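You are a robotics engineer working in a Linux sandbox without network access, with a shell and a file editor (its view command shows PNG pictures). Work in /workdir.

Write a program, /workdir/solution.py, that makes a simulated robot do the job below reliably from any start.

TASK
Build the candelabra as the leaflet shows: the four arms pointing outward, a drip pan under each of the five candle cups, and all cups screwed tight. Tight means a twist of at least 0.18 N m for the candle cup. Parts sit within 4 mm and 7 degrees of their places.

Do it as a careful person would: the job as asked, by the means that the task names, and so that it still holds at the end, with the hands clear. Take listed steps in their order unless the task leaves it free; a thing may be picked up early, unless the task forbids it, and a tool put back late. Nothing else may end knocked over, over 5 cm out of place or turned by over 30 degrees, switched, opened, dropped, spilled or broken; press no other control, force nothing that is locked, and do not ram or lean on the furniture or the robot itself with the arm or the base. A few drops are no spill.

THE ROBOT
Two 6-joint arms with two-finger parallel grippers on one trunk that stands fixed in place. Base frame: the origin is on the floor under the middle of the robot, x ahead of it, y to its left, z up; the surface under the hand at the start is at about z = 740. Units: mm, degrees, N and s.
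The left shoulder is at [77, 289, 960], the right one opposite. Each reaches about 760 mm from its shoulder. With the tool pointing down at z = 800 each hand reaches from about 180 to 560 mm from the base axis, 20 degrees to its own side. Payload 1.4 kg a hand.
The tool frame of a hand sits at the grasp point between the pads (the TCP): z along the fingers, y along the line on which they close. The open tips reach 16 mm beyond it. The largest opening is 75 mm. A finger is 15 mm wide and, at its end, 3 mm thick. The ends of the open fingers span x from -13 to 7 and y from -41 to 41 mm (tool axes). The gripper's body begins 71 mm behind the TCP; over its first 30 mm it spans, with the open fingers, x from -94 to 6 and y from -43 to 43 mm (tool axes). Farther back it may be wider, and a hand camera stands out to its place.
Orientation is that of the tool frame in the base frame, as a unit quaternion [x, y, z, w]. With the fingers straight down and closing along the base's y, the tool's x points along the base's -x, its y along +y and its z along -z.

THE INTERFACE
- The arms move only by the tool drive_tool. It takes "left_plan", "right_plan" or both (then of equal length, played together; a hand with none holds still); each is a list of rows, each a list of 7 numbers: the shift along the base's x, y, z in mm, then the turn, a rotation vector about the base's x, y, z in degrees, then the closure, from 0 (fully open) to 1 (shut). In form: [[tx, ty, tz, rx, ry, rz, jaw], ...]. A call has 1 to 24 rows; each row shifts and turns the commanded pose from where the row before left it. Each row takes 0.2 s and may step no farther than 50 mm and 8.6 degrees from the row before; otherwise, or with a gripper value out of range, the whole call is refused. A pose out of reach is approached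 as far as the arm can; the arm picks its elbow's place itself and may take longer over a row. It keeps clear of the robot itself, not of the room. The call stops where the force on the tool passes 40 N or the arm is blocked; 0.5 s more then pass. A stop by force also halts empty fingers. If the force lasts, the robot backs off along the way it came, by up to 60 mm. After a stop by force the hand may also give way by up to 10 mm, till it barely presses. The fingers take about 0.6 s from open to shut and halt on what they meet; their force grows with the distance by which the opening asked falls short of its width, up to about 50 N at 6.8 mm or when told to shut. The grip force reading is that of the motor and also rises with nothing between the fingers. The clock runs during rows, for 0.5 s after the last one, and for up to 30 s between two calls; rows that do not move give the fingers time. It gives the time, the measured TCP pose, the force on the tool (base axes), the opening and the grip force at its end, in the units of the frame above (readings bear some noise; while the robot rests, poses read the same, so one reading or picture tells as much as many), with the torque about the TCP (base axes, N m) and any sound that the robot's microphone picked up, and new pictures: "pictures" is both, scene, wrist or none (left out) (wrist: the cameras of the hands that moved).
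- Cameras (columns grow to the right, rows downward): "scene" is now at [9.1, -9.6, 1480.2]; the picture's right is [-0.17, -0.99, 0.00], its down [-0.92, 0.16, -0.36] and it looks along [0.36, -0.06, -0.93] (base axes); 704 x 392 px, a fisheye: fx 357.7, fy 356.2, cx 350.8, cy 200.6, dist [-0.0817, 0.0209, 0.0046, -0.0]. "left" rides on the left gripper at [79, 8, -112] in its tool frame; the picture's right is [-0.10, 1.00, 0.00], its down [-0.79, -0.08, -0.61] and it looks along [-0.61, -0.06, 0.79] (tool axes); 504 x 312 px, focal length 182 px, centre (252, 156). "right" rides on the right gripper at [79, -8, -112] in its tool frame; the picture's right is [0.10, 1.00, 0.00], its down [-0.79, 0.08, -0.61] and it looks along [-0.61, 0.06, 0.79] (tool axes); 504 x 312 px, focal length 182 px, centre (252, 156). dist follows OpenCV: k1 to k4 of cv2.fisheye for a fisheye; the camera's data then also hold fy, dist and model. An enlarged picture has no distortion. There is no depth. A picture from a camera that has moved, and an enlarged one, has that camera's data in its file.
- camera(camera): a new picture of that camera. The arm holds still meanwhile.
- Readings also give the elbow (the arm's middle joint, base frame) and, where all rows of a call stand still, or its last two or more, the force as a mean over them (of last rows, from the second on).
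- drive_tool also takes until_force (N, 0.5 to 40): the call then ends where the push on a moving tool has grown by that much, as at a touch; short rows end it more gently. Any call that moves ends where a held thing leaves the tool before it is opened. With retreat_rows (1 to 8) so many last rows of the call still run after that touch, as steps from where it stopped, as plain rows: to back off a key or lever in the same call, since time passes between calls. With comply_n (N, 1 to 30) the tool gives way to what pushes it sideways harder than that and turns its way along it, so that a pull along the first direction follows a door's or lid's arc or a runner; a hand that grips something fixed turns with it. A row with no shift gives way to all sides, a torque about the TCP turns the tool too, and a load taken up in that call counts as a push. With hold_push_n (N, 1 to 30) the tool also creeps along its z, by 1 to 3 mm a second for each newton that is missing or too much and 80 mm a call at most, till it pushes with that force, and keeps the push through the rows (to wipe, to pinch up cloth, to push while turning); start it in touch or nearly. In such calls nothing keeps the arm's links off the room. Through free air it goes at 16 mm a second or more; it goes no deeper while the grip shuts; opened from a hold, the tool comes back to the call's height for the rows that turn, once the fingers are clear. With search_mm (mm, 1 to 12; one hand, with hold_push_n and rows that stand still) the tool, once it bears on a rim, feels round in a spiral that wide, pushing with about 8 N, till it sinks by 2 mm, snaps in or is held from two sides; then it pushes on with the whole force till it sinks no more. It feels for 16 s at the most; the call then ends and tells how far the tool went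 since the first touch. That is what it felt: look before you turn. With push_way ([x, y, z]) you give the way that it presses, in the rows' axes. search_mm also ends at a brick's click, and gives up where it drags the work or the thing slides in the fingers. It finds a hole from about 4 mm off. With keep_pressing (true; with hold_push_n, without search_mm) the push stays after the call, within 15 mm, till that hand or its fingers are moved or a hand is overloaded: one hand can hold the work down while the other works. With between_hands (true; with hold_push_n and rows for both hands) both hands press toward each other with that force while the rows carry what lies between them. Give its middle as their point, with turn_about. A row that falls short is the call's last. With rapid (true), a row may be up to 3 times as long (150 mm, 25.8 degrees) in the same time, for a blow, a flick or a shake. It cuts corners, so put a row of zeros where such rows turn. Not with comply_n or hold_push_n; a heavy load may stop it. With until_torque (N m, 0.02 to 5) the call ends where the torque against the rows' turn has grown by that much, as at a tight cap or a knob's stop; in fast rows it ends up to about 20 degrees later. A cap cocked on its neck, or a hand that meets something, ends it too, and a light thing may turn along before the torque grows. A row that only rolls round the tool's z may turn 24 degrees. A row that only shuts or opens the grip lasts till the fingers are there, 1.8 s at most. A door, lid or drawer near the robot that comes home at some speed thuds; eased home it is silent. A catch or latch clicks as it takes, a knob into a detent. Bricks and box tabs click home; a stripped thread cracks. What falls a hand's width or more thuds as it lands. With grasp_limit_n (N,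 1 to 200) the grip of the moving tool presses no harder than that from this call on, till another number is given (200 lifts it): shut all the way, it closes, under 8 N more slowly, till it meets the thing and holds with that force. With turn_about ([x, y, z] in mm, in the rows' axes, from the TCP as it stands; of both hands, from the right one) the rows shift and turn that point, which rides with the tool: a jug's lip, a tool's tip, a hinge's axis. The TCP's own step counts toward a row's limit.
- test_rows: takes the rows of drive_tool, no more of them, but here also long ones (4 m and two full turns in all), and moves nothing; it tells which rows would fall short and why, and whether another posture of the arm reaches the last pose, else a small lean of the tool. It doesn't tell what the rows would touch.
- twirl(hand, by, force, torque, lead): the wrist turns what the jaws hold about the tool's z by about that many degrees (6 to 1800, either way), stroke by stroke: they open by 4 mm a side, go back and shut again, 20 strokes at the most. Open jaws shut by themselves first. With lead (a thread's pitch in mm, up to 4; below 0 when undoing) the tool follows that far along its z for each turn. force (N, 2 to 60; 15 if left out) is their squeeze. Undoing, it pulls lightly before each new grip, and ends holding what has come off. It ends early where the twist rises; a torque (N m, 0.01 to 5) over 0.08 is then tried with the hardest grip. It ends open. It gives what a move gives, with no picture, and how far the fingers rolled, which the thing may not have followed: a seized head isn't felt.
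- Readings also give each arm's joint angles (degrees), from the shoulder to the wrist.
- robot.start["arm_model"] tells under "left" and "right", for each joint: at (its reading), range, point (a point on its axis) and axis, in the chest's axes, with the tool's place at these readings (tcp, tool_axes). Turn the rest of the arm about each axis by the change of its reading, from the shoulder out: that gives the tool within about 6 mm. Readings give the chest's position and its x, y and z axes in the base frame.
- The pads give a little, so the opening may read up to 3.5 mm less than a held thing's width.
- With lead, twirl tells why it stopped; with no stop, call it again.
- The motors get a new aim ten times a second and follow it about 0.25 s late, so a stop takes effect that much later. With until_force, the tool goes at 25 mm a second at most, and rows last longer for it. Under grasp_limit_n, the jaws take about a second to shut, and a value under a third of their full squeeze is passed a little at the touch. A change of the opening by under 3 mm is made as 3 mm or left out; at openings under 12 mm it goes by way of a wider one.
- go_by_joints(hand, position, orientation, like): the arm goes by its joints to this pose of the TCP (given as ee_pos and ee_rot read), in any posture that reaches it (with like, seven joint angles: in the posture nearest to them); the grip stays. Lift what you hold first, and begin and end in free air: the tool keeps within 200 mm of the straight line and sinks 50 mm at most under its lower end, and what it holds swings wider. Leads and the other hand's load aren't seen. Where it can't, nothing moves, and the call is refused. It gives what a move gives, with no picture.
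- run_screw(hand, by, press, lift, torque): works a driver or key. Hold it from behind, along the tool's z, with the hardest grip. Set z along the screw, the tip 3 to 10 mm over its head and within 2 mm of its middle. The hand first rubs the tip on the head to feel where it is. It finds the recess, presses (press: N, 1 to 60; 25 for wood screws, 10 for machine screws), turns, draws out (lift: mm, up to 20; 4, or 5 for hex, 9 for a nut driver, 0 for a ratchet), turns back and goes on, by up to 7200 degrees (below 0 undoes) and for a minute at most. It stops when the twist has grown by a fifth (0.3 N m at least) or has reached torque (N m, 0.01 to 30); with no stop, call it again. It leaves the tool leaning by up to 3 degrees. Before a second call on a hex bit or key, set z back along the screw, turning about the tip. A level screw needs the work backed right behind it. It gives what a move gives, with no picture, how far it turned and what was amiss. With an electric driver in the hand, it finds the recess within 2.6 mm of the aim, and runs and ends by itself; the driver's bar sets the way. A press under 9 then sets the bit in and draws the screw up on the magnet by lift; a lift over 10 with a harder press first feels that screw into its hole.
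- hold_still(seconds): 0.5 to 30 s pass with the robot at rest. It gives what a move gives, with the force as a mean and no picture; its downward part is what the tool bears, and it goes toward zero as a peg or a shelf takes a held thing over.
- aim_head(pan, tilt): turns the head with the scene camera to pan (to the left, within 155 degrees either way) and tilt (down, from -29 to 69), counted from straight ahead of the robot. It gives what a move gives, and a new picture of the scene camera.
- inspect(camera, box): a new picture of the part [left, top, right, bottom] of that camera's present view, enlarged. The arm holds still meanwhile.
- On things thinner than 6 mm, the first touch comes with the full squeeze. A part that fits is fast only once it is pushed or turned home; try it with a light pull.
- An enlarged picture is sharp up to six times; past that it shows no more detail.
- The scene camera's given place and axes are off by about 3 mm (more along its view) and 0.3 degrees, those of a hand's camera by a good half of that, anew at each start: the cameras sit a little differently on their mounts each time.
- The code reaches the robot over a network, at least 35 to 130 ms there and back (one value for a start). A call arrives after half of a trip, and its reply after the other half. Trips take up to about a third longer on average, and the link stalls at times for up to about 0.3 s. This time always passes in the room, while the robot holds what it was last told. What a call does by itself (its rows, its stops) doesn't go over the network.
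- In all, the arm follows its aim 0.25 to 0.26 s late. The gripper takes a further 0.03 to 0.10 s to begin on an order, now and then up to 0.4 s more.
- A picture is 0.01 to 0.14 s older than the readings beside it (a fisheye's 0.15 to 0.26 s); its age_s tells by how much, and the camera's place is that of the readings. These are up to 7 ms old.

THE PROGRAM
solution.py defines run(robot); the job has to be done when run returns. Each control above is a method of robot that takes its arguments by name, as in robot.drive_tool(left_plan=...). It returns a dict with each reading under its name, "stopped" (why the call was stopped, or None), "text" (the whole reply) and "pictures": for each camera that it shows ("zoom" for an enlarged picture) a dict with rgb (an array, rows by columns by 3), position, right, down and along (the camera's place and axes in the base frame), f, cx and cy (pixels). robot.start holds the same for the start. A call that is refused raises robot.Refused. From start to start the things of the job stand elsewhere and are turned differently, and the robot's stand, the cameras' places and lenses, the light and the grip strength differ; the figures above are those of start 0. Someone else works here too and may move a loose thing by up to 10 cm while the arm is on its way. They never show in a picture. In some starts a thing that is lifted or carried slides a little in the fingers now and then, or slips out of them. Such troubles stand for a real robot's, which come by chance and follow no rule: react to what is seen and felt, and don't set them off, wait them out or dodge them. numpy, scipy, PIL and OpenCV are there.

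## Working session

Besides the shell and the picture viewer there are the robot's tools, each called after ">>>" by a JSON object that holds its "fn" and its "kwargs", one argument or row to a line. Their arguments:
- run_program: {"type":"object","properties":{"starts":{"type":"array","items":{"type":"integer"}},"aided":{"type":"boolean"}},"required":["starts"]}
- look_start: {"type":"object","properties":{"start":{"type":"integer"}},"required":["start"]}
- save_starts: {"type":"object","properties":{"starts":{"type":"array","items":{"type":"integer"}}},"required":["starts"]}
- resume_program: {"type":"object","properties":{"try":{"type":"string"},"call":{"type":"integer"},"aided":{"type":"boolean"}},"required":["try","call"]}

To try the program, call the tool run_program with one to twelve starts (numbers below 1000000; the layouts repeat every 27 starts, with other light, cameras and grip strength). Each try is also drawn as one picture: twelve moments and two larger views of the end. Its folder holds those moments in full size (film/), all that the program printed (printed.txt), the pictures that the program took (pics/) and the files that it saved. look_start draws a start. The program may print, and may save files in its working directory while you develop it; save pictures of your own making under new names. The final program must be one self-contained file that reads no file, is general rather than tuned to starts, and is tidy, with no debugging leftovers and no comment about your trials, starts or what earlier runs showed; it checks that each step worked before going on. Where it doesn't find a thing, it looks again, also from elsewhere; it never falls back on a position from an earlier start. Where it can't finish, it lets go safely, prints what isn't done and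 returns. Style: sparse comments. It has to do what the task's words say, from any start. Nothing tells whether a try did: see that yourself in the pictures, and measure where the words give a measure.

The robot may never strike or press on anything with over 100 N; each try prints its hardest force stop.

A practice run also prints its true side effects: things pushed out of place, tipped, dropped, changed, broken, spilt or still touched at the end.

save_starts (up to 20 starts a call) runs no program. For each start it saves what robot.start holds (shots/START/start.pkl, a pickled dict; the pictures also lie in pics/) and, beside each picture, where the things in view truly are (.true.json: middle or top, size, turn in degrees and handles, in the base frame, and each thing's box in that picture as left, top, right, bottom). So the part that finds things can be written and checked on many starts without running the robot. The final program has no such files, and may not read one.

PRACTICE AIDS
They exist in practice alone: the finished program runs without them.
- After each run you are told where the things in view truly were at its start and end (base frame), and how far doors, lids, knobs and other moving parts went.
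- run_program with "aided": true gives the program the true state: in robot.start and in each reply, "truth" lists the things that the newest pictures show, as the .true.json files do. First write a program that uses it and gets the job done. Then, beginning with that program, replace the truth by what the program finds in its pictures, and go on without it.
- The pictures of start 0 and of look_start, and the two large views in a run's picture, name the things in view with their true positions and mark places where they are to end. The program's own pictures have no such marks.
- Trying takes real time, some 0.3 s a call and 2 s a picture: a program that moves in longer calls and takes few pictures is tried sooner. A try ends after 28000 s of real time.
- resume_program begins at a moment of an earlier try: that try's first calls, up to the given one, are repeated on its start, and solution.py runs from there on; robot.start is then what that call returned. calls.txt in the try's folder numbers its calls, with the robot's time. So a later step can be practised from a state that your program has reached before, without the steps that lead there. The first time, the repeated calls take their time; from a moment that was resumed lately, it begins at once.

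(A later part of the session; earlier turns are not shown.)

```bash
cd /workdir/dev; cat job.py
```

```text
# How much room the building needs round the foot's axis while a part of each kind is still to be fetched.
ELBOW_ROOM = {"stem": 80, "bead": 80, "hub": 80, "arm": 95, "neck": 120, "pan": 120, "cup": 120, "rack": 70}
NUDGES = np.array([(0, 0, 0), (0, 0, 0), (1.2, 0, 0), (-1.2, 0, 0), (0, 1.2, 0), (0, -1.2, 0)])
CUP_REST, PITCH, TIGHT = 3.9, 1.0, 0.21
AWKWARD, ATTEMPTS = 30, 7
SHUT = np.zeros(7)


def undone(rows):
    """Rows that let go of a cup and turn back."""
    return [np.r_[np.zeros(6), 41], *(-row for row in rows[::-1]), np.zeros(6)]


@contextmanager
def supposed(thing, local):
    kept, thing.local = thing.local, local
    yield
    thing.local = kept


class Job(Bench):
    def __init__(self, robot):
        super().__init__(robot)
        self.foot = None

    def persist(self, step, *arguments):
        """Repeats a step, taking stock anew after each trouble."""
        for attempt in itertools.count():
            try:
                if attempt:
                    self.recover()
                return step(*arguments)
            except (Failed, self.robot.Refused):
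                if attempt == ATTEMPTS:
                    raise
                for hand in self.hands:
                    hand.spurned.append(hand.goal)
                    hand.goal = np.eye(4)

    def empty(self, hand):
        """Sets down what the hand still holds, the way up that it was found."""
        thing = hand.held
        if thing and thing.built:
            self.stand(hand, 30)
        elif thing and hand.width > hand.grasped / 2:
            self.put_down(hand, self.free_spots(thing, hand.found))
        elif thing:
            hand.held = None
            self.things.remove(thing)

    def recover(self):
        for hand in self.hands:
            self.empty(hand)
        self.survey()

    def find(self, kind):
        """The loose parts of a kind; looks again, also from the hands, if there are none."""
        for hand in [None, *self.hands]:
            if self.loose(kind):
                break
            if hand:
                self.park(hand)
                view = hand.camera.panorama(AREA, 3)
                view.blind = self.blind
                self.take_stock(view)
            else:
                self.survey()
        if not self.loose(kind):
            raise Failed(f"no {kind} was found")
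        return self.loose(kind)

    def begin(self):
        self.foot = self.find("foot")[0]
        self.foot.built = True
        self.site = min((np.array([x, y, TABLE]) for x in range(300, 600, 15) for y in range(-105, 106, 15)), key=self.site_cost)
        for hand in self.hands:
            self.park(hand)
            if not self.look(hand.camera, self.foot, 70):
                raise Failed("the foot was not in its place")
            for thing in sorted(self.loose(), key=lambda t: np.linalg.norm(t.centre - self.site - [60, 0, 0]))[:6]:
                self.look(hand.camera, thing, 25)

    def intrudes(self, points, kind, site):
        """Which points are in the way of the foot going to the site, or of the building there."""
        start, p = self.foot.pose[:2, 3] - site[:2], points[:, :2] - site[:2]
        along = np.clip(p @ start / (start @ start + 1e-6), 0, 1)[:, None] * start
        ahead = p @ start < start @ start
        return (np.linalg.norm(p, axis=1) < ELBOW_ROOM[kind]) | ahead & (np.linalg.norm(p - along, axis=1) < 70)

    def in_the_way(self, site):
        return [t for t in self.loose(*ELBOW_ROOM) if self.intrudes(t.cloud, t.kind, site).any()]

    def site_cost(self, site):
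        """Weighs the reach to the far cups against the parts that would have to be moved."""
        reach = max(np.linalg.norm(site[:2] + [54, 54 * h.sign] - h.chain.point[0, :2]) for h in self.hands)
        moves = sum({"rack": 100, "arm": 3}.get(t.kind, 1.2) for t in self.in_the_way(site))
        cramped = max(0, 68 - self.inside(site)) + max(0, 200 - np.linalg.norm(self.fixtures - site - 100 * UP, axis=1).min()) / 10
        return moves + cramped + (max(0, reach - 420) / 32) ** 2 + abs(site[1]) / 80

    def free_spots(self, thing, r, away=None):
        """A goal of places, well away from everything else, for the thing to rest that way up."""
        grid = np.mgrid[230:660:20, -520:521:20, TABLE:TABLE + 1].reshape(3, -1).T
        rest = levelled(thing.shape, r)
        radius = np.linalg.norm(apply(rest, thing.shape.cloud)[:, :2], axis=1).max()
        free = cKDTree(self.obstacles(thing)[:, :2]).query(grid[:, :2])[0] - radius
        fine = (free > 22) & np.array([self.inside(p) > radius + 25 for p in grid])
        for shift in radius * SPINS[::6, :3, 0]:
            fine &= ~self.intrudes(grid + 1.3 * shift, "pan", self.site)
        if away:
            fine &= np.linalg.norm(grid - away.centre, axis=1) > 190
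        reach = np.min([np.linalg.norm(grid[:, :2] - h.chain.point[0, :2], axis=1) for h in self.hands], 0)
        costs = 150 / np.clip(free, 1, 70) + np.maximum(np.abs(reach - 350) - 60, 0) / 25 + np.linalg.norm(grid - thing.centre, axis=1) / 150
        best = []
        for i in np.flatnonzero(fine)[np.argsort(costs[fine])]:
            if len(best) < 24 and all(np.linalg.norm(grid[i] - grid[k]) > 50 for k in best):
                best.append(i)
        if not best:
            raise Failed("the table had no free spot")
        ways = [[moved(spin @ rest, grid[i] + h * UP) for h in (0, 25, 55)] for i in best for spin in SPINS]
        return Goal(np.array(ways), np.repeat(costs[best], len(SPINS)))

    def clear_away(self, things, away=None):
        """Moves the first of the things that can be taken to a free spot."""
        for thing in things:
            goal = self.free_spots(thing, thing.pose[:3, :3], away)
            plan = self.plan(thing, [goal])[0]
            if plan.hand:
                self.pick(thing, plan)
                self.put_down(plan.hand, goal)
                return True
        return False

    def make_room(self, thing):
        near = sorted((t for t in self.loose() if t is not thing and not t.built), key=lambda t: np.linalg.norm(t.centre - thing.centre))
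        if not self.clear_away([t for t in near if np.linalg.norm(t.centre - thing.centre) < 150], thing):
            raise Failed(f"the {thing.kind} could not be taken")

    def bring_foot(self):
        """Clears the site and slides the foot there by its rod."""
        foot = self.foot
        while things := [t for t in self.in_the_way(self.site) if t.kind != "rack"]:
            if not self.clear_away(things):
                self.make_room(things[0])
        if np.linalg.norm(foot.pose[:3, 3] - self.site) > 18:
            ways = [[pose(rz(turn) @ foot.pose[:3, :3], self.site + h * UP) for h in (0, 50)] for turn in TURNS]
            goal = Goal(np.array(ways), np.abs(wrapped(TURNS)) / 30)
            plan = self.plan(foot, [goal])[0]
            if not plan.hand:
                raise Failed("the foot could not be reached")
            hand = plan.hand
            self.take(foot, plan)
            start, strain, end = hand.pose, hand.strain, self.ending(hand, goal)[0]
            turn = wrapped(bearing(end[:3, 0]) - bearing(foot.pose[:3, 0]))
            way = [moved(swung(start, foot.pose, s * turn), s * (self.site - foot.pose[:3, 3]) * [1, 1, 0] + 5 * UP)
                   for s in np.linspace(0, 1, 8)]
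            hand.move(*way, raised(way[-1], -5), mm=8)
            hand.relax(strain)
            self.stand(hand, 30)
            if np.linalg.norm(foot.pose[:3, 3] - self.site) > 25:
                raise Failed("the foot did not get to the site")
        self.site = foot.pose[:3, 3].copy()

    def stopovers(self, thing, r, goal):
        """Free spots for a thing that way up, weighed by how well it could go on from there to the goal."""
        spots, others = self.free_spots(thing, r), self.obstacles(thing)
        onward, first = np.full(len(spots.costs), np.inf), spots.ways[0, 0]
        with supposed(thing, first):
            families = grasps(thing)
        for hand, (cost, tools, width) in itertools.product(self.hands, families):
            grip = inv(first) @ tools[0]
            end = cheapest(hand, goal.ways @ grip, cost + goal.costs, others, width, True, AWKWARD)
            if end.opening:
                onward = np.minimum(onward, end.cost + effort(hand, approach(spots.ways[:, 0] @ grip)))
        if thing.shape.round and first[2, 2] > 0.9:
            onward = onward.reshape(-1, len(SPINS)).min(1).repeat(len(SPINS))
        return spots.ways[np.isfinite(onward)], (spots.costs + onward)[np.isfinite(onward)]

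    def relay(self, thing, goal, bound):
        """Sets a thing down where, and turned so that, it can be taken for the goal more easily."""
        ups = [np.eye(3), thing.pose[:3, :3]][:1 + (thing.pose[2, 2] < 0.9)]
        ways, costs = map(np.concatenate, zip(*(self.stopovers(thing, r, goal) for r in ups)))
        for _ in range(8):
            plan = self.plan(thing, [Goal(ways, costs)])[0] if len(ways) else Plan(np.inf)
            if not plan.hand:
                break
            spot = ways[plan.index, 0]
            alike = np.array([gap_between(way[0], spot) < 25 for way in ways]).all(1)
            with supposed(thing, spot):
                onward = self.plan(thing, [goal])[0].cost
            if onward < min(AWKWARD, bound - 5):
                self.pick(thing, plan)
                self.put_down(plan.hand, Goal(ways[alike], costs[alike]))
                return True
            keep = np.linalg.norm(ways[:, 0, :3, 3] - spot[:3, 3], axis=1) > 45
            ways, costs = ways[keep], costs[keep]
        return False

    def choose(self, seats):
        """The part, seat and grasp to go on with, so that the other seats stay easy to fill."""
        for _ in range(6):
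            things, goals = self.find(seats[0].kind), [seat.goal() for seat in seats]
            plans = [self.plan(thing, goals) for thing in things]
            costs = np.array([[plan.cost for plan in row] for row in plans])
            i, k = min(zip(*linear_sum_assignment(np.minimum(costs, 60))), key=lambda pair: costs[pair])
            if costs[i, k] < AWKWARD or not self.relay(things[i], goals[k], costs[i, k]):
                if plans[i][k].hand:
                    return things[i], seats[k], plans[i][k]
                self.make_room(things[i])
        raise Failed(f"no grasp served for a {seats[0].kind}")

    def sight(self, camera, seat, thing=None):
        """Looks at a seat, and in the same picture at a thing by it."""
        mouth = apply(seat.pose, seat.entry * UP if seat.kind != "arm" else 24 * UP)
        view = self.picture(camera, np.vstack([mouth, mouth - 25 * UP, *([thing.cloud] if thing else [])]), 25)
        seen = [self.see(view, t) for t in self.things
                if t.built and t is not thing and np.linalg.norm(t.cloud - mouth, axis=1).min() < 22]
        return (not thing or self.see(view, thing)) and any(seen)

    def measure(self, hand, seat, thing, doubt):
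        """Where a thing is by its seat, as seen from two sides; None if it is not seen."""
        thing.loosen(doubt)
        seen = [self.sight(h.camera, seat, thing) for h in (hand, self.other(hand))]
        if not all(seen):
            seen.append(self.sight(self.scene, seat, thing))
        return seat.offset(thing) if any(seen) else None

    def insert(self, hand, seat):
        """Brings the held part onto its seat, or as far down the rod as the hand can go."""
        thing = hand.held
        end, opening = self.ending(hand, seat.goal())
        drop, tool = (inv(seat.pose) @ end)[2, 3], end @ inv(thing.local)

        def aim(height, nudge=0):
            t = seat.pose
            r = aligned(tool @ thing.local, t[:3, 2])[:3, :3] if thing.shape.round else t[:3, :3]
            return pose(r, apply(t, height * UP) + nudge) @ inv(thing.local)

        space = Space(hand, self.obstacles(thing))
        lookouts = [aim(seat.entry + up, out * seat.pose[:3, 0]) for up in (30, 45, 60, 75) for out in (0, 14)]
        lookouts = [t for t in lookouts if hand.chain.room(hand.joints_for(t)) > 0] or lookouts[:1]
        self.travel(hand, max(lookouts, key=lambda t: space.gap(t, hand.width, hand.width, 17)), None, [tool])
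        self.park(self.other(hand), [swung(tool, end, -turn) for turn in (0, 25, 50)[:1 + 2 * (seat.kind == "cup")]])
        self.check_hold(hand)
        self.foot.loosen(spread([0.7, 0.7, 0], [0, 0, 1.5]))
        work = np.vstack([t.cloud for t in self.things if t.built])
        if not any([self.see(self.picture(h.camera, work, 12), self.foot, whole=True) for h in (self.other(hand), hand)]):
            raise Failed("the foot was not in its place")
        self.sight(hand.camera, seat)
        hand.move(aim(seat.entry + 25), aim(seat.entry + 7))
        rest = CUP_REST * (seat.kind == "cup")
        for nudge in NUDGES:
            hand.settle(aim(seat.entry + 7), 1.5)
            self.check_hold(hand)
            if not self.measure(hand, seat, thing, spread(0.3, 0.5)):
                continue
            strain = hand.strain
            hand.move(aim(seat.entry + 3.5, nudge))
            hand.settle(aim(seat.entry + 1.5, nudge), 0.45, 0.6, thing.local[:3, 3])
            hand.lower(seat.offset(thing)[1] - max(seat.entry - 7, rest - 1))
            offset = self.measure(hand, seat, thing, spread(1, 2))
            if hand.width < hand.grasped / 2:
                return opening
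            if offset and offset[0] < 2 and offset[1] < max(seat.entry - 4, rest + 1.3):
                break
            hand.relax(strain)
        else:
            raise Failed(f"the {thing.kind} would not go on")
        hand.lower(offset[1] - (drop if drop > 1 else rest - 3), 6 if seat.kind == "arm" else 3.5)
        return opening

    def leave(self, hand, seat, opening, height=0):
        """Lets go of a part on its seat and checks that it is there."""
        thing = hand.held
        local = raised(seat.place, height)
        if thing.shape.round:
            local[:3, :3] = aligned(inv(seat.parent.pose) @ thing.pose, UP)[:3, :3]
        self.release(hand, opening, seat.parent, local, spread([0.35, 0.35, 0.5], [0.6, 1.2, 1.5]),
                     np.clip(seat.entry + 30 - seat.offset(thing)[1], 32, 110))
        offset = self.measure(hand, seat, thing, spread([0.5, 0.5, 3], 1.5))
        if not offset or offset[0] > 2.5 or offset[1] > height + 2.5 or offset[2] > 6:
            self.things.remove(thing)
            raise Failed(f"the {thing.kind} was not on its seat")
        thing.put(seat.parent, local, spread([0.35, 0.35, 0.5], [0.6, 1.2, 1.5]))
        thing.built, seat.thing = True, thing

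    def fill_one(self, seats):
        thing, seat, plan = self.choose([seat for seat in seats if not seat.thing])
        hand = plan.hand
        self.pick(thing, plan)
        opening = self.insert(hand, seat)
        if seat.kind == "cup":
            hand.move(*(raised(swung(hand.pose, seat.pose, -deg), -0.5) for deg in range(10, 51, 10)), deg=10, rapid=True)
        self.leave(hand, seat, opening, CUP_REST * (seat.kind == "cup"))
        return seat

    def stroke(self, cup):
        """The hand and the tool poses for the longest clear turn of a cup."""
        best, points = (-np.inf, None, None), self.obstacles(cup)
        for hand, lean in itertools.product(self.hands, range(10, 41, 5)):
            first = grasp_pose(apply(cup.pose, 25 * UP), 12, aligned(np.eye(4), cup.pose[:3, 2])[:3, 1], lean)
            tools = np.array([swung(first, cup.pose, -turn) for turn in TURNS])
            fine = (hand.chain.room(hand.joints_for(tools)) > 3) & (hand.chain.room(hand.joints_for(standoff(tools, 40))) > -3)
            fine[fine] = [clearance(t, points, 29, 42) > 3 for t in tools[fine]]
            for i in np.flatnonzero(fine):
                span = 10 * (np.argmin(np.r_[np.roll(fine, -i)[:18], False]) - 1)
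                score = span - 1.5 * lean - 20 * (gap_between(hand.pose, cup.pose)[0] > 150)
                if span >= 40 and score > best[0]:
                    best = score, hand, [swung(tools[i], cup.pose, -turn) for turn in np.linspace(0, span, span // 24 + 2)]
        if not best[1]:
            raise Failed("no hand could turn a cup")
        return best[1:]

    def screw(self, seat):
        """Turns a cup down stroke by stroke and tightens it."""
        cup = seat.thing
        hand, tools = self.stroke(cup)
        centre, middle, readings = cup.centre, len(tools) // 2, []
        self.travel(hand, standoff(tools[middle], 40), 42, tools)
        if not self.measure(hand, seat, cup, spread([0, 0, 1.5], 0)):
            raise Failed("a cup was not in its place")
        hand.move(*(moved(t, cup.centre - centre) for t in tools[middle:-1]), deg=8)
        for tool in tools[::-1]:
            hand.move(moved(tool, cup.centre - centre), deg=8)
            self.look(hand.camera, cup)
            readings.insert(0, hand.reading_for(moved(tool, cup.centre - centre)))
        hand.follow(readings[:1], 8, 4)
        rows = [row_between(a, b) for a, b in zip(readings, readings[1:])]
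        tight = self.drive(hand, rows, seat.offset(cup)[1])
        hand.move(*(pose(t[:3, :3], hand.pose[:3, 3] + t[:3, 3] - tools[0][:3, 3]) for t in tools[1:middle + 1]), deg=8)
        hand.move(standoff(hand.pose, 45))
        cup.put(seat.parent, pose(cup.local[:3, :3], seat.place[:3, 3]), spread([0.35, 0.35, 0.5], 0.8))
        offset = self.measure(hand, seat, cup, spread([0.3, 0.3, 2], 1))
        if not tight or not offset or abs(offset[1]) > 1.8:
            raise Failed("a cup was not tight")

    def drive(self, hand, rows, height):
        """Works the stroke from its start till the cup is tight; ends there, open."""
        span, back, squeeze = abs(np.sum(rows, 0)[5]), [], 40
        sink = np.r_[0, 0, -PITCH * span / 360, 0, 0, 0]
        for turned_by in np.arange(span, 360 * (height + 3) / PITCH + span, span):
            if hand.play([*back, SHUT, rows[0] + sink, *rows[1:]], rapid=True, grasp_limit_n=24):
                raise Failed("a stroke was stopped")
            back, left = undone(rows), height - PITCH * turned_by / 360
            if left < 1.2 and hand.torque[2] > 0.1 or left < -1:
                hand.play([*back, SHUT], rapid=True, grasp_limit_n=squeeze)
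                if self.tighten(hand, rows):
                    return True
                back, squeeze = [], 55
        hand.play(back, rapid=True)
        return False

    def tighten(self, hand, rows):
        """Turns the gripped cup in small steps, and tells whether the twist passed that of the free hand by enough."""
        steps, loaded, free = [row / 4 for row in rows for _ in range(4)], [0, 0], []
        while len(loaded) < min(16, len(steps)) and sorted(loaded)[-2] < TIGHT + 0.07:
            hand.play([steps[len(loaded) - 2]])
            loaded.append(hand.torque[2])
        hand.grip(41)
        for step in steps[len(loaded) - 2:len(loaded)]:
            hand.play([step])
            free.append(hand.torque[2])
        hand.play(undone(steps[:len(loaded)])[1:], rapid=True)
        self.record = loaded, free
        return sorted(loaded)[-2] - np.mean(free) > TIGHT

    def fill(self, kind, places):
        """Fills seats, each given by its parent, its pose there and its entry."""
        seats = [Seat(kind, *place) for place in places]
        for _ in seats:
            seat = self.persist(self.fill_one, seats)
            if kind == "cup":
                self.persist(self.screw, seat)
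        return [seat.thing for seat in seats]

    def thread(self, kind, height):
        return self.fill(kind, [(self.foot, raised(np.eye(4), height), ROD - height)])[0]

    def build(self):
        for hand in self.hands:
            self.calibrate(hand)
        self.persist(self.begin)
        self.persist(self.bring_foot)
        self.thread("stem", 34)
        self.thread("bead", 79)
        hub = self.thread("hub", 97)
        arms = self.fill("arm", [(hub, spin @ pose(np.eye(3), [SOCKET, 0, 2]), 24) for spin in SPINS[::9]])
        self.thread("neck", 130.4)
        self.thread("pan", 166.4)
        self.thread("cup", 171.1)
        for kind, height in (("pan", 40), ("cup", 44.7)):
            self.fill(kind, [(arm, pose(np.eye(3), [STUD, 0, height]), 52 - height) for arm in arms])


def run(robot):
    job = Job(robot)
    try:
        job.build()
    except (Failed, robot.Refused) as error:
        built = [t.kind for t in job.things if t.built]
        missing = ", ".join(f"{n - built.count(kind)} {kind}" for kind, n in COUNTS.items() if kind in GRIPS and built.count(kind) < n)
        print(f"Not done: {error}. Not mounted: {missing or 'nothing'}.")
    for hand in job.hands:
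        try:
            job.empty(hand)
            job.park(hand)
        except (Failed, robot.Refused) as error:
            print(f"The {hand.side} hand is not parked: {error}.")
```

```bash
cd /workdir/dev; cat vision.py; cat finder.py
```

```text
BINS = 8


def apply(t, p):
    return p @ t[:3, :3].T + t[:3, 3]


def shifted(x, pivot):
    """The motion of a shift x[:3] and a turn x[3:] about the pivot."""
    r = rot(x[3:])
    return pose(r, pivot + x[:3] - r @ pivot)


def spread(mm, deg):
    return np.diag(np.r_[np.broadcast_to(mm, 3), np.radians(np.broadcast_to(deg, 3))] ** 2)


def camera_pose(picture):
    u, _, vt = np.linalg.svd(np.array([picture["right"], picture["down"], picture["along"]]).T)
    return pose(u @ vt, picture["position"])


def tones(rgb):
    """Brightness, warmth and the lack of green."""
    mix = np.array([[1 / 3, 1 / 3, 1 / 3], [1.1, 0, -1.1], [0.8, -1.6, 0.8]])
    return cv2.transform(cv2.GaussianBlur(rgb.astype(np.float32), (0, 0), 0.7), mix)


class View:
    """A pinhole picture with its camera's pose; blind tells which points are out of sight."""

    def __init__(self, rgb, camera, f, cx, cy):
        self.rgb, self.camera, self.at, self.f, self.blind = rgb, camera, camera.pose, f, None
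        self.centre = np.array([cx - 0.5, cy - 0.5])
        self.size = np.array(rgb.shape[1::-1])
        self.tones = tones(rgb)

    def project(self, p):
        x = (p - self.at[:3, 3]) @ self.at[:3, :3]
        return x[..., :2] / np.maximum(x[..., 2:], 1) * self.f + self.centre

    def scale(self, p):
        return self.f / max((p - self.at[:3, 3]) @ self.at[:3, 2], 1)

    def ground(self, u, z):
        ray = np.concatenate([(u - self.centre) / self.f, np.ones_like(u[..., :1])], -1) @ self.at[:3, :3].T
        return self.at[:3, 3] + ray * (z - self.at[2, 3]) / np.minimum(ray[..., 2:], -1e-3)

    def flow(self, p, pivot):
        """How the points move in the picture with a shift and a turn about the pivot."""
        r = self.at[:3, :3]
        x = (p - self.at[:3, 3]) @ r
        rows = (r.T[None, :2] - (x[:, :2] / x[:, 2:])[..., None] * r[:, 2]) * (self.f / x[:, 2])[:, None, None]
        return np.concatenate([rows, np.cross((p - pivot)[:, None], rows)], 2)

    def edges(self, group, others=()):
        """The visible edges of the placed shapes: points, directions and lengths."""
        eye, found = self.at[:3, 3], []
        for shape, t in group:
            ray = apply(inv(t), eye) - shape.p
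            a, b = (shape.n0 * ray).sum(1) > 0, (shape.n1 * ray).sum(1) > 0
            keep = (a != b) | (shape.sharp & a)
            found.append((apply(t, shape.p[keep]), shape.d[keep] @ t[:3, :3].T, shape.length[keep]))
        p, d, length = map(np.concatenate, zip(*found))
        u = self.project(p)
        keep = ((u > 3) & (u < self.size - 4)).all(1)
        if self.blind and keep.any():
            keep[keep] = ~self.blind(p[keep], self)
        for shape, t in [*group, *others]:
            if keep.any():
                back = inv(t)
                keep[keep] = ~shape.hides(apply(back, p[keep]), apply(back, eye))
        return p[keep], d[keep], length[keep]

    def normals(self, p, d, length):
        u = self.project(p)
        along = self.project(p + 0.1 * d) - u
        size = np.linalg.norm(along, axis=1) + 1e-9
        return u, along[:, ::-1] * [1, -1] / size[:, None], np.minimum(size * length * 10, 10) / 10

    def steps(self, u, n, reach):
        """Colour steps along the normals: their offsets in pixels and how clear they are."""
        s = np.arange(-reach - 1, reach + 1.1, 0.5)
        line = u[:, None] + s[:, None] * n[:, None]
        side = (n[:, ::-1] * [1, -1])[:, None]
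        tone = sum(cv2.remap(self.tones, (line + k * side).astype(np.float32), None, cv2.INTER_LINEAR,
                             borderMode=cv2.BORDER_REPLICATE) for k in (-1.2, 0, 1.2)) / 3
        g = np.linalg.norm(tone[:, 2:] - tone[:, :-2], axis=2)
        a, b, c = g[:, :-2], g[:, 1:-1], g[:, 2:]
        clear = b / (1.2 + 0.03 * tone[:, 2:-2, 0])
        clear = np.where((b > a) & (b >= c), clear ** 2 / (clear ** 2 + 1), 0)
        clear *= np.sqrt(b / (ndimage.maximum_filter1d(b, 13, axis=1) + 1e-6))
        return s[2:-2] + 0.25 * (a - c) / np.minimum(a - 2 * b + c, -1e-6) * (clear > 0), clear

    def edge_maps(self, low, high, shrink):
        """Blurred edge strength by direction in a window, at reduced size."""
        crop = cv2.getRectSubPix(self.rgb, tuple(int(v) for v in high - low), tuple(map(float, (low + high - 1) / 2)))
        crop = cv2.resize(crop, tuple(int(v) for v in (high - low) // shrink), interpolation=cv2.INTER_AREA)
        tone = tones(crop)
        gx, gy = (cv2.Sobel(tone, cv2.CV_32F, *k, scale=1 / 8) for k in ((1, 0), (0, 1)))
        xx, yy, xy = (gx * gx).sum(2), (gy * gy).sum(2), (gx * gy).sum(2)
        power = (xx + yy) / (2 + 0.05 * tone[..., 0]) ** 2
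        strength, angle = power / (power + 1), np.arctan2(2 * xy, xx - yy)
        maps = [strength * (np.maximum(np.cos(angle - 2 * np.pi * k / BINS), 0) ** 2 - 0.2) for k in range(BINS)]
        return np.array([cv2.GaussianBlur(m.astype(np.float32), (0, 0), 0.8) for m in maps])


def edge_score(maps, u, n, w, size):
    """The match of the edge samples at u for every shift of the window."""
    bins = np.round(np.arctan2(n[:, 1], n[:, 0]) * BINS / np.pi).astype(int) % BINS
    score = np.zeros(size[::-1], np.float32)
    for k, (i, j), weight in zip(bins, np.round(u).astype(int), w):
        score += np.float32(weight) * maps[k, j:j + size[1], i:i + size[0]]
    return score / (w.sum() + 1e-9)


class Fit:
    def __init__(self, x, pivot, quality, support, cov):
        self.x, self.quality, self.support, self.cov = x, quality, support, cov
        self.move = shifted(x, pivot)


def polish(views, group, pivot, prior, others, x, widths=(3, 1.6, 0.9)):
    """Draws the shapes' edges onto the nearest colour steps, from the motion x on."""
    stiff = np.linalg.inv(prior)
    for width in widths:
        move = shifted(x, pivot)
        placed = [(shape, move @ t) for shape, t in group]
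        data = []
        for view in views:
            p, d, length = view.edges(placed, others)
            if len(p):
                u, n, w = view.normals(p, d, length)
                data.append((np.einsum("ni,nij->nj", n, view.flow(p, pivot + x[:3])), w,
                             *view.steps(u, n, int(np.ceil(2.5 * max(width, 1.6))))))
        if not data:
            return Fit(x, pivot, 0.0, 0.0, prior)
        jac, w, offset, clear = map(np.concatenate, zip(*data))
        dx = np.zeros(6)
        for sigma in width * np.array([1, 0.9, 0.8, 0.7, 0.6, 0.6]):
            near = clear * np.exp(-0.5 * ((offset - (jac @ dx)[:, None]) / sigma) ** 2)
            total = near.sum(1)
            weight = w * total / (total + 0.25) / max(sigma, 0.7) ** 2
            info = jac.T @ (jac * weight[:, None]) + stiff
            dx = np.linalg.solve(info, jac.T @ (weight * (near * offset).sum(1) / (total + 1e-9)) - stiff @ x)
        x = np.r_[x[:3] + dx[:3], rotvec(rot(dx[3:]) @ rot(x[3:]))]
    match = (clear * np.exp(-0.5 * ((offset - (jac @ dx)[:, None]) / 1.1) ** 2)).max(1)
    return Fit(x, pivot, w @ match / (w.sum() + 1e-9), w @ match, np.linalg.inv(info))


def locate(views, group, pivot, prior, others=(), tries=3):
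    """The motion, likely under the prior, that best lays the placed shapes over the pictures."""
    view = views[-1]
    p, d, length = view.edges(group, others)
    if len(p) < 8:
        return Fit(np.zeros(6), pivot, 0.0, 0.0, prior)
    u, n, w = view.normals(p, d, length)
    flow = view.flow(p, pivot).mean(0)
    seen = flow @ prior @ flow.T + np.eye(2)
    reach = np.minimum(3 * np.sqrt(np.diag(seen)) + 2, 150)
    shrink = int(np.clip(np.ptp(u, axis=0).max() / 50, 1, 3))
    half = np.ceil(reach / shrink).astype(int)
    low = np.floor(u.min(0)).astype(int) - (half + 1) * shrink
    high = low + (np.ceil(np.ptp(u, axis=0) / shrink).astype(int) + 2 * half + 6) * shrink
    score = edge_score(view.edge_maps(low, high, shrink), (u - low + 0.5) / shrink - 0.5 - half, n, w, 2 * half + 1)
    shift = np.dstack(np.meshgrid(*(np.arange(-h, h + 1) * shrink for h in half)))
    score -= 0.004 * np.einsum("abi,ij,abj->ab", shift, np.linalg.inv(seen), shift)
    peaks = np.argwhere(score == ndimage.maximum_filter(score, 5))
    peaks = sorted(map(tuple, peaks), key=lambda k: -score[k])[:tries]
    gain = prior @ flow.T @ np.linalg.inv(seen)
    widths = (2 * shrink + 1, 3, 1.6, 0.9)[shrink == 1:]
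    fits = [polish(views, group, pivot, prior, others, gain @ shift[k], widths)
            for k in peaks if score[k] >= score[peaks[0]] - 0.4 * abs(score[peaks[0]])]
    return max(fits, key=lambda f: f.quality - 0.002 * f.x @ np.linalg.solve(prior, f.x))


COUNTS = {"foot": 1, "stem": 1, "bead": 1, "hub": 1, "arm": 4, "neck": 1, "pan": 5, "cup": 5, "rack": 1}
LEAFLET_HEIGHT, LEAFLET_LEAN = 300.0, 15.0
ON_TABLE = spread([4, 4, 0.2], [0.1, 0.1, 6])
LYING = spread([4, 4, 1.5], [5, 5, 8])
PROPPED = spread([4, 4, 4], [9, 9, 8])


def resting(kind, down):
    """The pose in which a part rests on the table with that side down."""
    shape = SHAPES[kind]
    planes = ConvexHull(shape.p - shape.middle).equations
    face = planes[np.argmax(planes[:, :3] @ down / -planes[:, 3])]
    r = Rot.align_vectors([-UP], [face[:3]])[0].as_matrix()
    return pose(r, -r @ shape.middle - face[3] * UP)


def postures():
    """The ways in which parts may be found: kind, pose about the middle, doubt, and turns to try."""
    centred = {kind: pose(np.eye(3), shape.middle * [-1, -1, 0]) for kind, shape in SHAPES.items()}
    usual = [(kind, centred[kind], ON_TABLE, {"arm": range(0, 360, 10), "rack": range(0, 180, 6)}.get(kind, [0])) for kind in SHAPES]
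    usual += [("hub", pose(rz(turn), [0, 0, 0]), spread([4, 4, 0.2], [0.1, 0.1, 12]), [0]) for turn in (22, 45, 67)]
    odd = [("arm", resting("arm", [0, side, 0]), LYING, range(0, 360, 10)) for side in (1, -1)]
    odd += [(kind, resting(kind, [0, 1, 0]), LYING, range(0, 360, 15)) for kind in ("cup", "stem", "neck", "hub")]
    odd += [(kind, resting(kind, UP), ON_TABLE, [0]) for kind in ("cup", "pan")]
    propped = [("arm", pose(ry(pitch), 33 * UP) @ pose(np.eye(3), -SHAPES["arm"].middle), PROPPED, range(0, 360, 10))
               for pitch in (-10, 0, 10)]
    return usual, odd, propped


USUAL, ODD, ON_RACK = postures()
Sighting = namedtuple("Sighting", "kind pose doubt rank")


class Finder:
    """Finds the table and what is on it in one large picture, by colour and outline."""

    def __init__(self, view):
        self.view = view
        self.k = min(1.0, 0.8 / view.scale(view.ground(view.size / 2, TABLE)))
        small = cv2.resize(view.rgb, None, fx=self.k, fy=self.k, interpolation=cv2.INTER_AREA)
        r, g, b = np.moveaxis(cv2.GaussianBlur(small.astype(np.float32), (0, 0), 0.6), 2, 0)
        self.light = r + g + b + 20
        self.warmth, self.green = (r - b) / self.light, (g - r) / self.light
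        cloth = self.green > 0.5 * np.percentile(self.green, 92)
        self.cloth = [np.median(a[cloth]) for a in (self.light, self.warmth, self.green)]
        self.weights = None

    def pixels(self, p):
        return (self.view.project(p) + 0.5) * self.k - 0.5

    def ground(self, u, z=TABLE):
        return self.view.ground((np.array(u, float) + 0.5) / self.k - 0.5, z)

    def area(self, points):
        mask = np.zeros(self.light.shape, np.uint8)
        return cv2.fillConvexPoly(mask, cv2.convexHull(self.pixels(points).clip(-2e4, 2e4).round().astype(np.int32)), 1) > 0

    def outline(self, mask, size):
        """The convex outline of the mask's largest patch."""
        mask = cv2.morphologyEx(mask.astype(np.uint8), cv2.MORPH_OPEN, np.ones((size, size), np.uint8))
        patches = cv2.findContours(mask, cv2.RETR_EXTERNAL, cv2.CHAIN_APPROX_SIMPLE)[0]
        return cv2.approxPolyDP(cv2.convexHull(max(patches, key=cv2.contourArea)), 3, True)[:, 0] if patches else None

    def furniture(self):
        """The table's outline and points on the leaflet."""
        table = self.ground(self.outline(cv2.blur(self.green, (5, 5)) > 0.45 * self.cloth[2], 7))
        paper = (self.light > 1.7 * self.cloth[0]) & (self.warmth < self.cloth[1] + 0.095) & self.area(table)
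        corners = self.outline(ndimage.binary_closing(ndimage.binary_opening(paper, np.ones((5, 5))), np.ones((3, 61))), 9)
        if corners is None:
            return table, np.zeros((0, 3))
        corners = self.ground(corners)
        a, b = max(zip(corners, np.roll(corners, 1, 0)), key=lambda e: abs(e[0][1] - e[1][1]) - 2 * max(e[0][0], e[1][0]))
        back = np.cross(b - a, UP) / np.linalg.norm(b - a) * np.sign(b[1] - a[1])
        rise = LEAFLET_HEIGHT * (np.cos(np.radians(LEAFLET_LEAN)) * UP + np.sin(np.radians(LEAFLET_LEAN)) * back)
        return table, np.array([a + s * (b - a) + t * rise for s in np.linspace(0, 1, 36) for t in np.linspace(0, 1, 25)])

    def stencil(self, shape, t):
        """The shape's silhouette and the corner of its box."""
        meshes = [self.pixels(apply(t, m[:, ::max(1, m.shape[1] // 12)])) for m in shape.meshes]
        every = np.vstack([m.reshape(-1, 2) for m in meshes])
        corner = np.floor(every.min(0)).astype(int)
        mask = np.zeros((np.ceil(every.max(0)).astype(int) + 1 - corner)[::-1], np.float32)
        for mesh in meshes:
            mesh = np.round(mesh - corner).astype(np.int32)
            for i in range(len(mesh) - 1):
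                cv2.fillConvexPoly(mask, cv2.convexHull(mesh[i:i + 2].reshape(-1, 2)), 1)
        return mask, corner

    def covered(self, shape, t):
        mask, corner = self.stencil(shape, t)
        return cv2.warpAffine(mask, np.c_[np.eye(2), corner].astype(float), self.light.shape[::-1]) > 0

    def prepare(self, table, leaflet):
        """Weighs each pixel: 1 for a part, -1 for bare table and 0 where it cannot tell."""
        tint = np.abs(self.warmth - self.cloth[1])
        part = (tint > 0.075) | (self.light > 2.4 * self.cloth[0])
        self.weights = np.where(part, 1, np.where(tint < 0.05, -1, 0)).astype(np.float32)
        self.weights[~self.area(table) | (self.light < 22)] = 0
        if len(leaflet):
            self.weights[cv2.dilate(self.area(leaflet).astype(np.uint8), np.ones((7, 7), np.uint8)) > 0] = 0

    def gone(self, shape, t):
        mask = self.covered(shape, t)
        return (self.weights[mask] < 0).sum() > 0.3 * mask.sum()

    def explain(self, kind, t):
        mask = self.covered(SHAPES[kind], t)
        if not mask.any():
            return
        self.weights[(cv2.dilate(mask.astype(np.uint8), np.ones((5, 5), np.uint8)) > 0) & (self.weights > 0)] = 0
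        if kind == "rack":
            lit = ndimage.binary_erosion(mask & (self.light > 0.55 * np.median(self.light[mask])))
            green, warmth = (a[lit] - np.median(a[lit]) for a in (self.green, self.warmth))
            unlike = np.hypot(green / 0.015, warmth / 0.04)
            self.weights[lit] = np.where(unlike > 1, 1, np.where(unlike < 0.6, -0.5, 0))

    def guesses(self, box, ways):
        """For each posture its best silhouette matches near the box: score, kind, pose and doubt."""
        middle = box[:2] + box[2:] / 2
        found = []
        for kind, rest, doubt, turns in ways:
            shape, scores = SHAPES[kind], []
            height = TABLE + apply(rest, shape.middle)[2]
            place = self.ground(middle, height)
            for turn in turns:
                t = pose(rz(turn), [*place[:2], TABLE]) @ rest
                mask, corner = self.stencil(shape, t)
                size = np.array(mask.shape[::-1])
                low = np.minimum(box[:2], box[:2] + box[2:] - size) - size // 5
                span = np.maximum(box[2:], 2 * size - box[2:]) + 2 * (size // 5)
                window = cv2.warpAffine(self.weights, np.c_[np.eye(2), -low].astype(float), tuple(map(int, span)))
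                _, score, _, at = cv2.minMaxLoc(cv2.matchTemplate(window, mask, cv2.TM_CCORR))
                t[:3, 3] += self.ground(middle + low + at - corner, height) - place
                scores.append((score - 0.15 * mask.sum(), kind, t, doubt))
            peaks = [s for i, s in enumerate(scores) if s[0] >= max(scores[i - 1][0], scores[(i + 1) % len(scores)][0])]
            found += sorted(peaks, key=lambda s: -s[0])[:2]
        return found

    def identify(self, guesses, others):
        best, top = None, max((g[0] for g in guesses), default=0)
        for score, kind, t, doubt in sorted(guesses, key=lambda g: -g[0])[:8]:
            if score > max(0.6 * top, 40):
                shape = SHAPES[kind]
                fit = locate([self.view], [(shape, t)], apply(t, shape.middle), doubt, others, 2)
                rank = fit.quality + 0.3 * (score / top - 1)
                if not best or rank > best.rank:
                    best = Sighting(kind, fit.move @ t, doubt, rank)
        return best

    def search(self, known):
        """Sightings of whatever the known things, as pairs of kind and pose, leave unexplained."""
        found, known = [], list(known)
        for kind, t in sorted(known, key=lambda k: k[0] != "rack"):
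            self.explain(kind, t)
        for _ in range(40):
            solid = cv2.morphologyEx((self.weights > 0).astype(np.uint8), cv2.MORPH_OPEN, np.ones((2, 2), np.uint8))
            count, labels, stats, _ = cv2.connectedComponentsWithStats(cv2.dilate(solid, np.ones((5, 5), np.uint8)))
            patch = 1 + np.argmax(np.r_[stats[1:, 4], 0])
            if patch == count or stats[patch, 4] < 280:
                break
            box = stats[patch, :4]
            place = self.ground(box[:2] + box[2:] / 2)
            size = stats[patch, 4] / (self.k * self.view.scale(place)) ** 2
            others = [(SHAPES[kind], t) for kind, t in known if np.linalg.norm(t[:2, 3] - place[:2]) < 200]
            by_rack = any(shape is SHAPES["rack"] and np.linalg.norm(t[:2, 3] - place[:2]) < 125 for shape, t in others)
            guesses = self.guesses(box, [w for w in USUAL if size > {"rack": 6000, "foot": 2500}.get(w[0], 0)])
            best = self.identify(guesses, others)
            if not best or best.rank < 0.75:
                more = self.identify(self.guesses(box, ODD + ON_RACK * by_rack), others)
                if more and (not best or more.rank > best.rank + 0.03):
                    best = more
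            before = (self.weights > 0).sum()
            if best and best.rank > 0.5:
                found.append(best)
                known.append(best[:2])
                self.explain(*best[:2])
            if before - (self.weights > 0).sum() < 30:
                self.weights[labels == patch] = 0
        return found
```

```bash
cd /workdir/dev; cat lg.py tr.py ins.py; cat mock.py; ls ../runs | tail -30; for s in 0 1 2 3 5 7 8 9 10 11 15 19; do echo "== $s"; grep -E "TROUBLE|STOP|HEARD" ../runs/019_start$s/dbg.txt | cut -c1-170 | head -8; done
```

```text
from pv import *
def load(run):
    fn=f'/tmp/{run}.pkl'
    if not os.path.exists(fn): pickle.dump([(a,b,{k:v for k,v in c.items() if k!='pictures'}) for a,b,c in seq(f'/workdir/runs/{run}/log.seq')],open(fn,'wb'))
    return pickle.load(open(fn,'rb'))
if __name__=='__main__':
    L=load(sys.argv[1])
    for i in range(int(sys.argv[2]),int(sys.argv[3])+1):
        n,kw,r=L[i]
        if n=='drive_tool':
            s='left' if 'left_plan' in kw else 'right'; P=np.array(kw[s+'_plan'])
            print(i,s[0],len(P),P.sum(0)[:6].round(1),r[s+'_ee_pos'],np.array(r[s+'_joint angles'])[JOINTS],r[s+'_ft_force'],r[s+'_gripper_width'],r['stopped'] or '',{k:v for k,v in r.items() if not k.startswith(('left','right','chest','head','clock','text','truth','stopped'))} or '')
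        else: print(i,n,kw)
from lg import *
L=load(sys.argv[1]); names=sys.argv[4].split(',')
for i in range(int(sys.argv[2]),int(sys.argv[3])+1):
    T=L[i][2].get('truth')
    if T:
        o=[(t['name'].split()[-1],*map(int,t['centre']),int(t['yaw']),t['tilt']) for t in T if t['name'].split()[-1] in names]
        if o: print(i,L[i][0][:3],o)
import sys,re,glob
for d in sorted(glob.glob('/workdir/runs/%s_start*'%sys.argv[1]),key=lambda s:int(s.split('start')[1])):
    o=[];cur=None
    for l in open(d+'/dbg.txt'):
        if ' TAKE ' in l: w=l.split(); side=l.split('] ')[1][0]; lean=w[w.index('lean')+1]
        if ' INSERT ' in l: w=l.split(); cur=[w[0],w[3],0]
        elif cur and ' measure ' in l: cur[2]+=1
        elif cur and ' inserted ' in l: o.append('%s%s'%(cur[1][:2],'' if cur[2]==2 else '[%s %s%s x%.1f]'%(cur[0],side,lean,cur[2]/2))); cur=None
    print(d.split('start')[1],' '.join(o))
from pv import *
import builtins
use('hand','finder','plans','bench','job')
D=pickle.load(open('sight.pkl','rb'))
def furn(n):
    fn=f'/tmp/furn{n}.pkl'
    if not os.path.exists(fn):
        v=pano(n); pickle.dump((Finder(v).furniture(),v.robot.start),open(fn,'wb'))
    return pickle.load(open(fn,'rb'))
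class Robot:
    class Refused(Exception): pass
    def __init__(s,start):
        s.start=start; s.r={k:v for k,v in start.items() if k!='pictures'}; s.clock=0; s.n=0; s.cmd={}
    def drive_tool(s,rapid=False,**kw):
        side='left' if 'left_plan' in kw else 'right'; h=s.job.hands[side=='right']; c=s.cmd.get(side,h.read); J=s.job; s.n+=1; s.clock+=.5
        pts=np.vstack([J.obstacles(h.held),apply(J.other(h).pose,SHELL)]); g=99; rm=99; stopped=None; w=h.width
        for row in kw[side+'_plan']:
            k=3 if rapid else 1; assert np.linalg.norm(row[:3])<=50*k and np.linalg.norm(row[3:6])<=8.6*k,row
            t=c=s.cmd[side]=pose(rot(np.radians(row[3:6]))@c[:3,:3],c[:3,3]+row[:3]); s.clock+=.2
            w=75*(1-row[6]) or s.width
            if h.held and h.held.kind!='foot':
                p=t@h.held.local; floor=TABLE
                if J.seat and np.linalg.norm(J.seat.pose[:2,3]-p[:2,3])<3: floor=J.seat.pose[2,3]+CUP_REST*(J.seat.kind=='cup')
                low=apply(p,h.held.shape.cloud)[:,2].min() if floor==TABLE else p[2,3]
                if low<floor: t=raised(t,floor-low)
            if (row[6]<1 or h.held) and clearance(t,pts,w,w,20)<g: g=clearance(t,pts,w,w,20); gt=t,w
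            q=h.chain.solve(t); rm=min(rm,np.nan_to_num(np.minimum(q-h.chain.range[:,0],h.chain.range[:,1]-q),nan=-99).min())
        if g<1 or rm<-1: print('    !! gap %.1f room %.0f'%(g,rm),side,gt[0][:3,3].round(),min([(clearance(gt[0],p,gt[1],gt[1]),k) for k,p in [('hand',apply(J.other(h).pose,SHELL)),('fix',J.fixtures)]+[(u.kind,u.cloud) for u in J.things if u is not h.held]])[1],'from',h.pose[:3,3].round(),'to',t[:3,3].round(),'other',J.other(h).pose[:3,3].round(),J.log[-1:],[f.name for f in traceback.extract_stack()[-6:-2]])
        if rm==-99: q=h.q
        Q=np.zeros(7); Q[JOINTS]=q
        s.r.update({side+'_ee_pos':t[:3,3],side+'_ee_rot':Rot.from_matrix(t[:3,:3]).as_quat(),side+'_joint angles':Q,side+'_gripper_width':w,side+'_torque':[0,0,.3*(w<35)],side+'_ft_force':[0,0,3*(t-c)[2,3]],'stopped':stopped,'text':''})
        return dict(s.r)
    def hold_still(s,seconds): s.clock+=seconds; return dict(s.r)
import traceback
class M(Job):
    seat=None; troubles=0
    def rematch(s,*a): pass
    def calibrate(s,h): pass
    def picture(s,*a): return None
    def see(s,*a,**k): return True
    def survey(s):
        for hand in s.hands: s.retire(hand,s.posts(hand)[-1])
        if s.table is None:
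            s.table,s.leaflet=s.furn; s.fixtures=np.vstack([PLATFORM,s.leaflet,walls(s.table)])
            s.things=[Thing(s.belief,k,t,ON_TABLE) for k,t in s.layout]
    def recover(s):
        print('    RECOVER',s.err); 
        s.troubles+=1
        if s.troubles>2: raise KeyError('mock')
        Job.recover(s)
    def persist(s,step,*a):
        def f(*a):
            try: return step(*a)
            except Failed as e: s.err=(str(e),[f.name for f in traceback.extract_tb(e.__traceback__)][1:]); raise
        return Job.persist(s,f,*a)
    def take(s,t,p):
        s.robot.width=p.width; s.seat=None
        s.log.append('%s%s%.0f/%.0f%s'%(t.kind,p.hand.side[0].upper(),np.degrees(np.arccos(-p.tool[2,2])),p.cost,'*' if p.opening-p.width<12 else '')); Job.take(s,t,p)
    def put_down(s,h,g): t=h.held; Job.put_down(s,h,g); s.log[-1]+='>'+'_'*int(t.pose[2,2]<.9)
    def insert(s,h,seat):
        s.seat=seat; o=Job.insert(s,h,seat); d=seat.offset(h.held)[1]
        if d>5: s.log[-1]+='v%.0f'%d
        return o
    def stroke(s,c):
        h,T=Job.stroke(s,c); s.robot.width=29; s.log.append('(%s %.0f %.0f)'%(h.side[0],np.degrees(np.arccos(-T[0][2,2])),gap_between(T[0],T[1])[1]*(len(T)-1))); return h,T
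def trial(n,layout=None,cls=M):
    f,start=furn(n); r=Robot(start); j=cls(r); r.job=j; j.furn=f; j.layout=layout or D[n]; j.log=[]; t0=time.time()
    try: j.build(); ok='ok'
    except (Failed,KeyError) as e: ok='FAILED '+str(e)
    print(n,ok,'site',j.site[:2].round(),'%ds robot %d calls %ds cpu'%(r.clock,r.n,time.time()-t0),' '.join(j.log),flush=True); return j
if __name__=='__main__':
    for n in map(int,sys.argv[1:]) if len(sys.argv)>1 else STARTS: trial(n)
015_start5
015_start6
015_start7
015_start8
015_start9
016_start0
016_start1
016_start4
016_start9
017_start0
018_start10
018_start11
018_start13
018_start14
018_start15
018_start16
018_start17
018_start19
019_start0
019_start1
019_start10
019_start11
019_start15
019_start19
019_start2
019_start3
019_start5
019_start7
019_start8
019_start9
== 0
101 t122 TROUBLE the stem was not in its place ['fill_one', 'pick', 'take', 'take', 'sight_loose']
657 t703 TROUBLE the pan was not on its seat ['fill_one', 'leave']
777 t797 TROUBLE the pan would not go on ['fill_one', 'insert', 'insert']
933 t955 TROUBLE no pan was found ['fill_one', 'choose', 'find']
967 t976 TROUBLE no pan was found ['fill_one', 'choose', 'find']
1001 t996 TROUBLE no pan was found ['fill_one', 'choose', 'find']
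1035 t1017 TROUBLE no pan was found ['fill_one', 'choose', 'find']
1069 t1038 TROUBLE no pan was found ['fill_one', 'choose', 'find']
== 1
   STOP 36 drive_tool stopped in row 7 (right hand): the held thing left the tool; the commanded pose is now the measured one
36 t34 TROUBLE the pan slipped ['bring_foot', 'clear_away', 'pick', 'check_hold']
   STOP 110 drive_tool stopped in row 5 (left hand): the held thing left the tool; the commanded pose is now the measured one
   HEARD 110 thud
110 t139 TROUBLE a move was stopped ['fill_one', 'insert', 'insert', 'travel', 'travel']
163 t229 TROUBLE the stem could not be taken ['fill_one', 'choose', 'make_room']
174 t244 TROUBLE the stem could not be taken ['fill_one', 'choose', 'make_room']
183 t255 TROUBLE the stem could not be taken ['fill_one', 'choose', 'make_room']
== 2
76 t91 TROUBLE the cup was not in its place ['bring_foot', 'clear_away', 'pick', 'take', 'take', 'sight_loose']
== 3
935 t1129 TROUBLE a cup was not tight ['screw']
946 t1139 TROUBLE no hand could turn a cup ['screw', 'stroke', 'stroke']
955 t1142 TROUBLE no hand could turn a cup ['screw', 'stroke', 'stroke']
964 t1144 TROUBLE no hand could turn a cup ['screw', 'stroke', 'stroke']
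973 t1147 TROUBLE no hand could turn a cup ['screw', 'stroke', 'stroke']
982 t1150 TROUBLE no hand could turn a cup ['screw', 'stroke', 'stroke']
991 t1153 TROUBLE no hand could turn a cup ['screw', 'stroke', 'stroke']
1000 t1156 TROUBLE no hand could turn a cup ['screw', 'stroke', 'stroke']
== 5
352 t385 TROUBLE the arm would not go on ['fill_one', 'insert', 'insert']
363 t397 TROUBLE in recover the arm did not stay where it was put ['recover', 'empty', 'put_down', 'put_down', 'stand']
514 t571 TROUBLE the arm could not be taken ['fill_one', 'choose', 'make_room']
525 t593 TROUBLE the arm could not be taken ['fill_one', 'choose', 'make_room']
534 t609 TROUBLE the arm could not be taken ['fill_one', 'choose', 'make_room']
543 t626 TROUBLE the arm could not be taken ['fill_one', 'choose', 'make_room']
552 t643 TROUBLE the arm could not be taken ['fill_one', 'choose', 'make_room']
561 t659 TROUBLE the arm could not be taken ['fill_one', 'choose', 'make_room']
== 7
195 t198 TROUBLE the stem would not go on ['fill_one', 'insert', 'insert']
   HEARD 196 thud
   STOP 201 drive_tool stopped in row 2 (left hand): the force on the tool changed by as much as was asked; the commanded pose now lies on the row's line, as far along as
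209 t215 TROUBLE in recover the stem did not stay where it was put ['recover', 'empty', 'put_down', 'put_down', 'stand']
270 t318 TROUBLE the stem could not be taken ['fill_one', 'choose', 'make_room']
282 t333 TROUBLE the stem could not be taken ['fill_one', 'choose', 'make_room']
291 t342 TROUBLE the stem could not be taken ['fill_one', 'choose', 'make_room']
300 t350 TROUBLE the stem could not be taken ['fill_one', 'choose', 'make_room']
== 8
   STOP 232 drive_tool stopped in row 3 (left hand): the force on the tool changed by as much as was asked; the commanded pose now lies on the row's line, as far along as
== 9
   STOP 160 drive_tool stopped in row 7 (left hand): the held thing left the tool; the commanded pose is now the measured one
160 t184 TROUBLE a move was stopped ['fill_one', 'insert', 'insert', 'travel', 'travel']
   STOP 297 drive_tool stopped in row 6 (left hand): the held thing left the tool; the commanded pose is now the measured one
297 t330 TROUBLE the arm slipped ['fill_one', 'pick', 'check_hold']
993 t1218 TROUBLE the cup was not on its seat ['fill_one', 'leave']
1005 t1230 TROUBLE the cup could not be taken ['fill_one', 'choose', 'make_room']
1014 t1236 TROUBLE the cup could not be taken ['fill_one', 'choose', 'make_room']
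1023 t1243 TROUBLE the cup could not be taken ['fill_one', 'choose', 'make_room']
== 10
   STOP 230 drive_tool stopped in row 9 (left hand): the force on the tool changed by as much as was asked; the commanded pose now lies on the row's line, as far along as
   STOP 262 drive_tool stopped in row 12 (left hand): the held thing left the tool; the commanded pose is now the measured one
   HEARD 262 thud, thud
262 t293 TROUBLE a move was stopped ['fill_one', 'insert', 'insert', 'travel', 'travel']
   STOP 773 drive_tool stopped in row 5 (right hand): the held thing left the tool; the commanded pose is now the measured one
773 t915 TROUBLE the pan slipped ['fill_one', 'pick', 'check_hold']
914 t1113 TROUBLE a cup was not tight ['screw']
972 t1181 TROUBLE a cup was not tight ['screw']
== 11
   STOP 126 drive_tool stopped in row 9 (left hand): the held thing left the tool; the commanded pose is now the measured one
   HEARD 126 thud
126 t166 TROUBLE a move was stopped ['fill_one', 'insert', 'insert', 'travel', 'travel']
365 t384 TROUBLE the arm would not go on ['fill_one', 'insert', 'insert']
   STOP 604 drive_tool stopped in row 5 (right hand): the held thing left the tool; the commanded pose is now the measured one
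604 t671 TROUBLE a move was stopped ['fill_one', 'insert', 'insert', 'travel', 'travel']
1050 t1253 TROUBLE the cup was not on its seat ['fill_one', 'leave']
1154 t1418 TROUBLE the cup was not in its place ['fill_one', 'choose', 'relay', 'pick', 'take', 'take', 'sight_loose']
== 15
32 t31 TROUBLE the cup was not in its place ['bring_foot', 'clear_away', 'pick', 'take', 'take', 'sight_loose']
== 19
```

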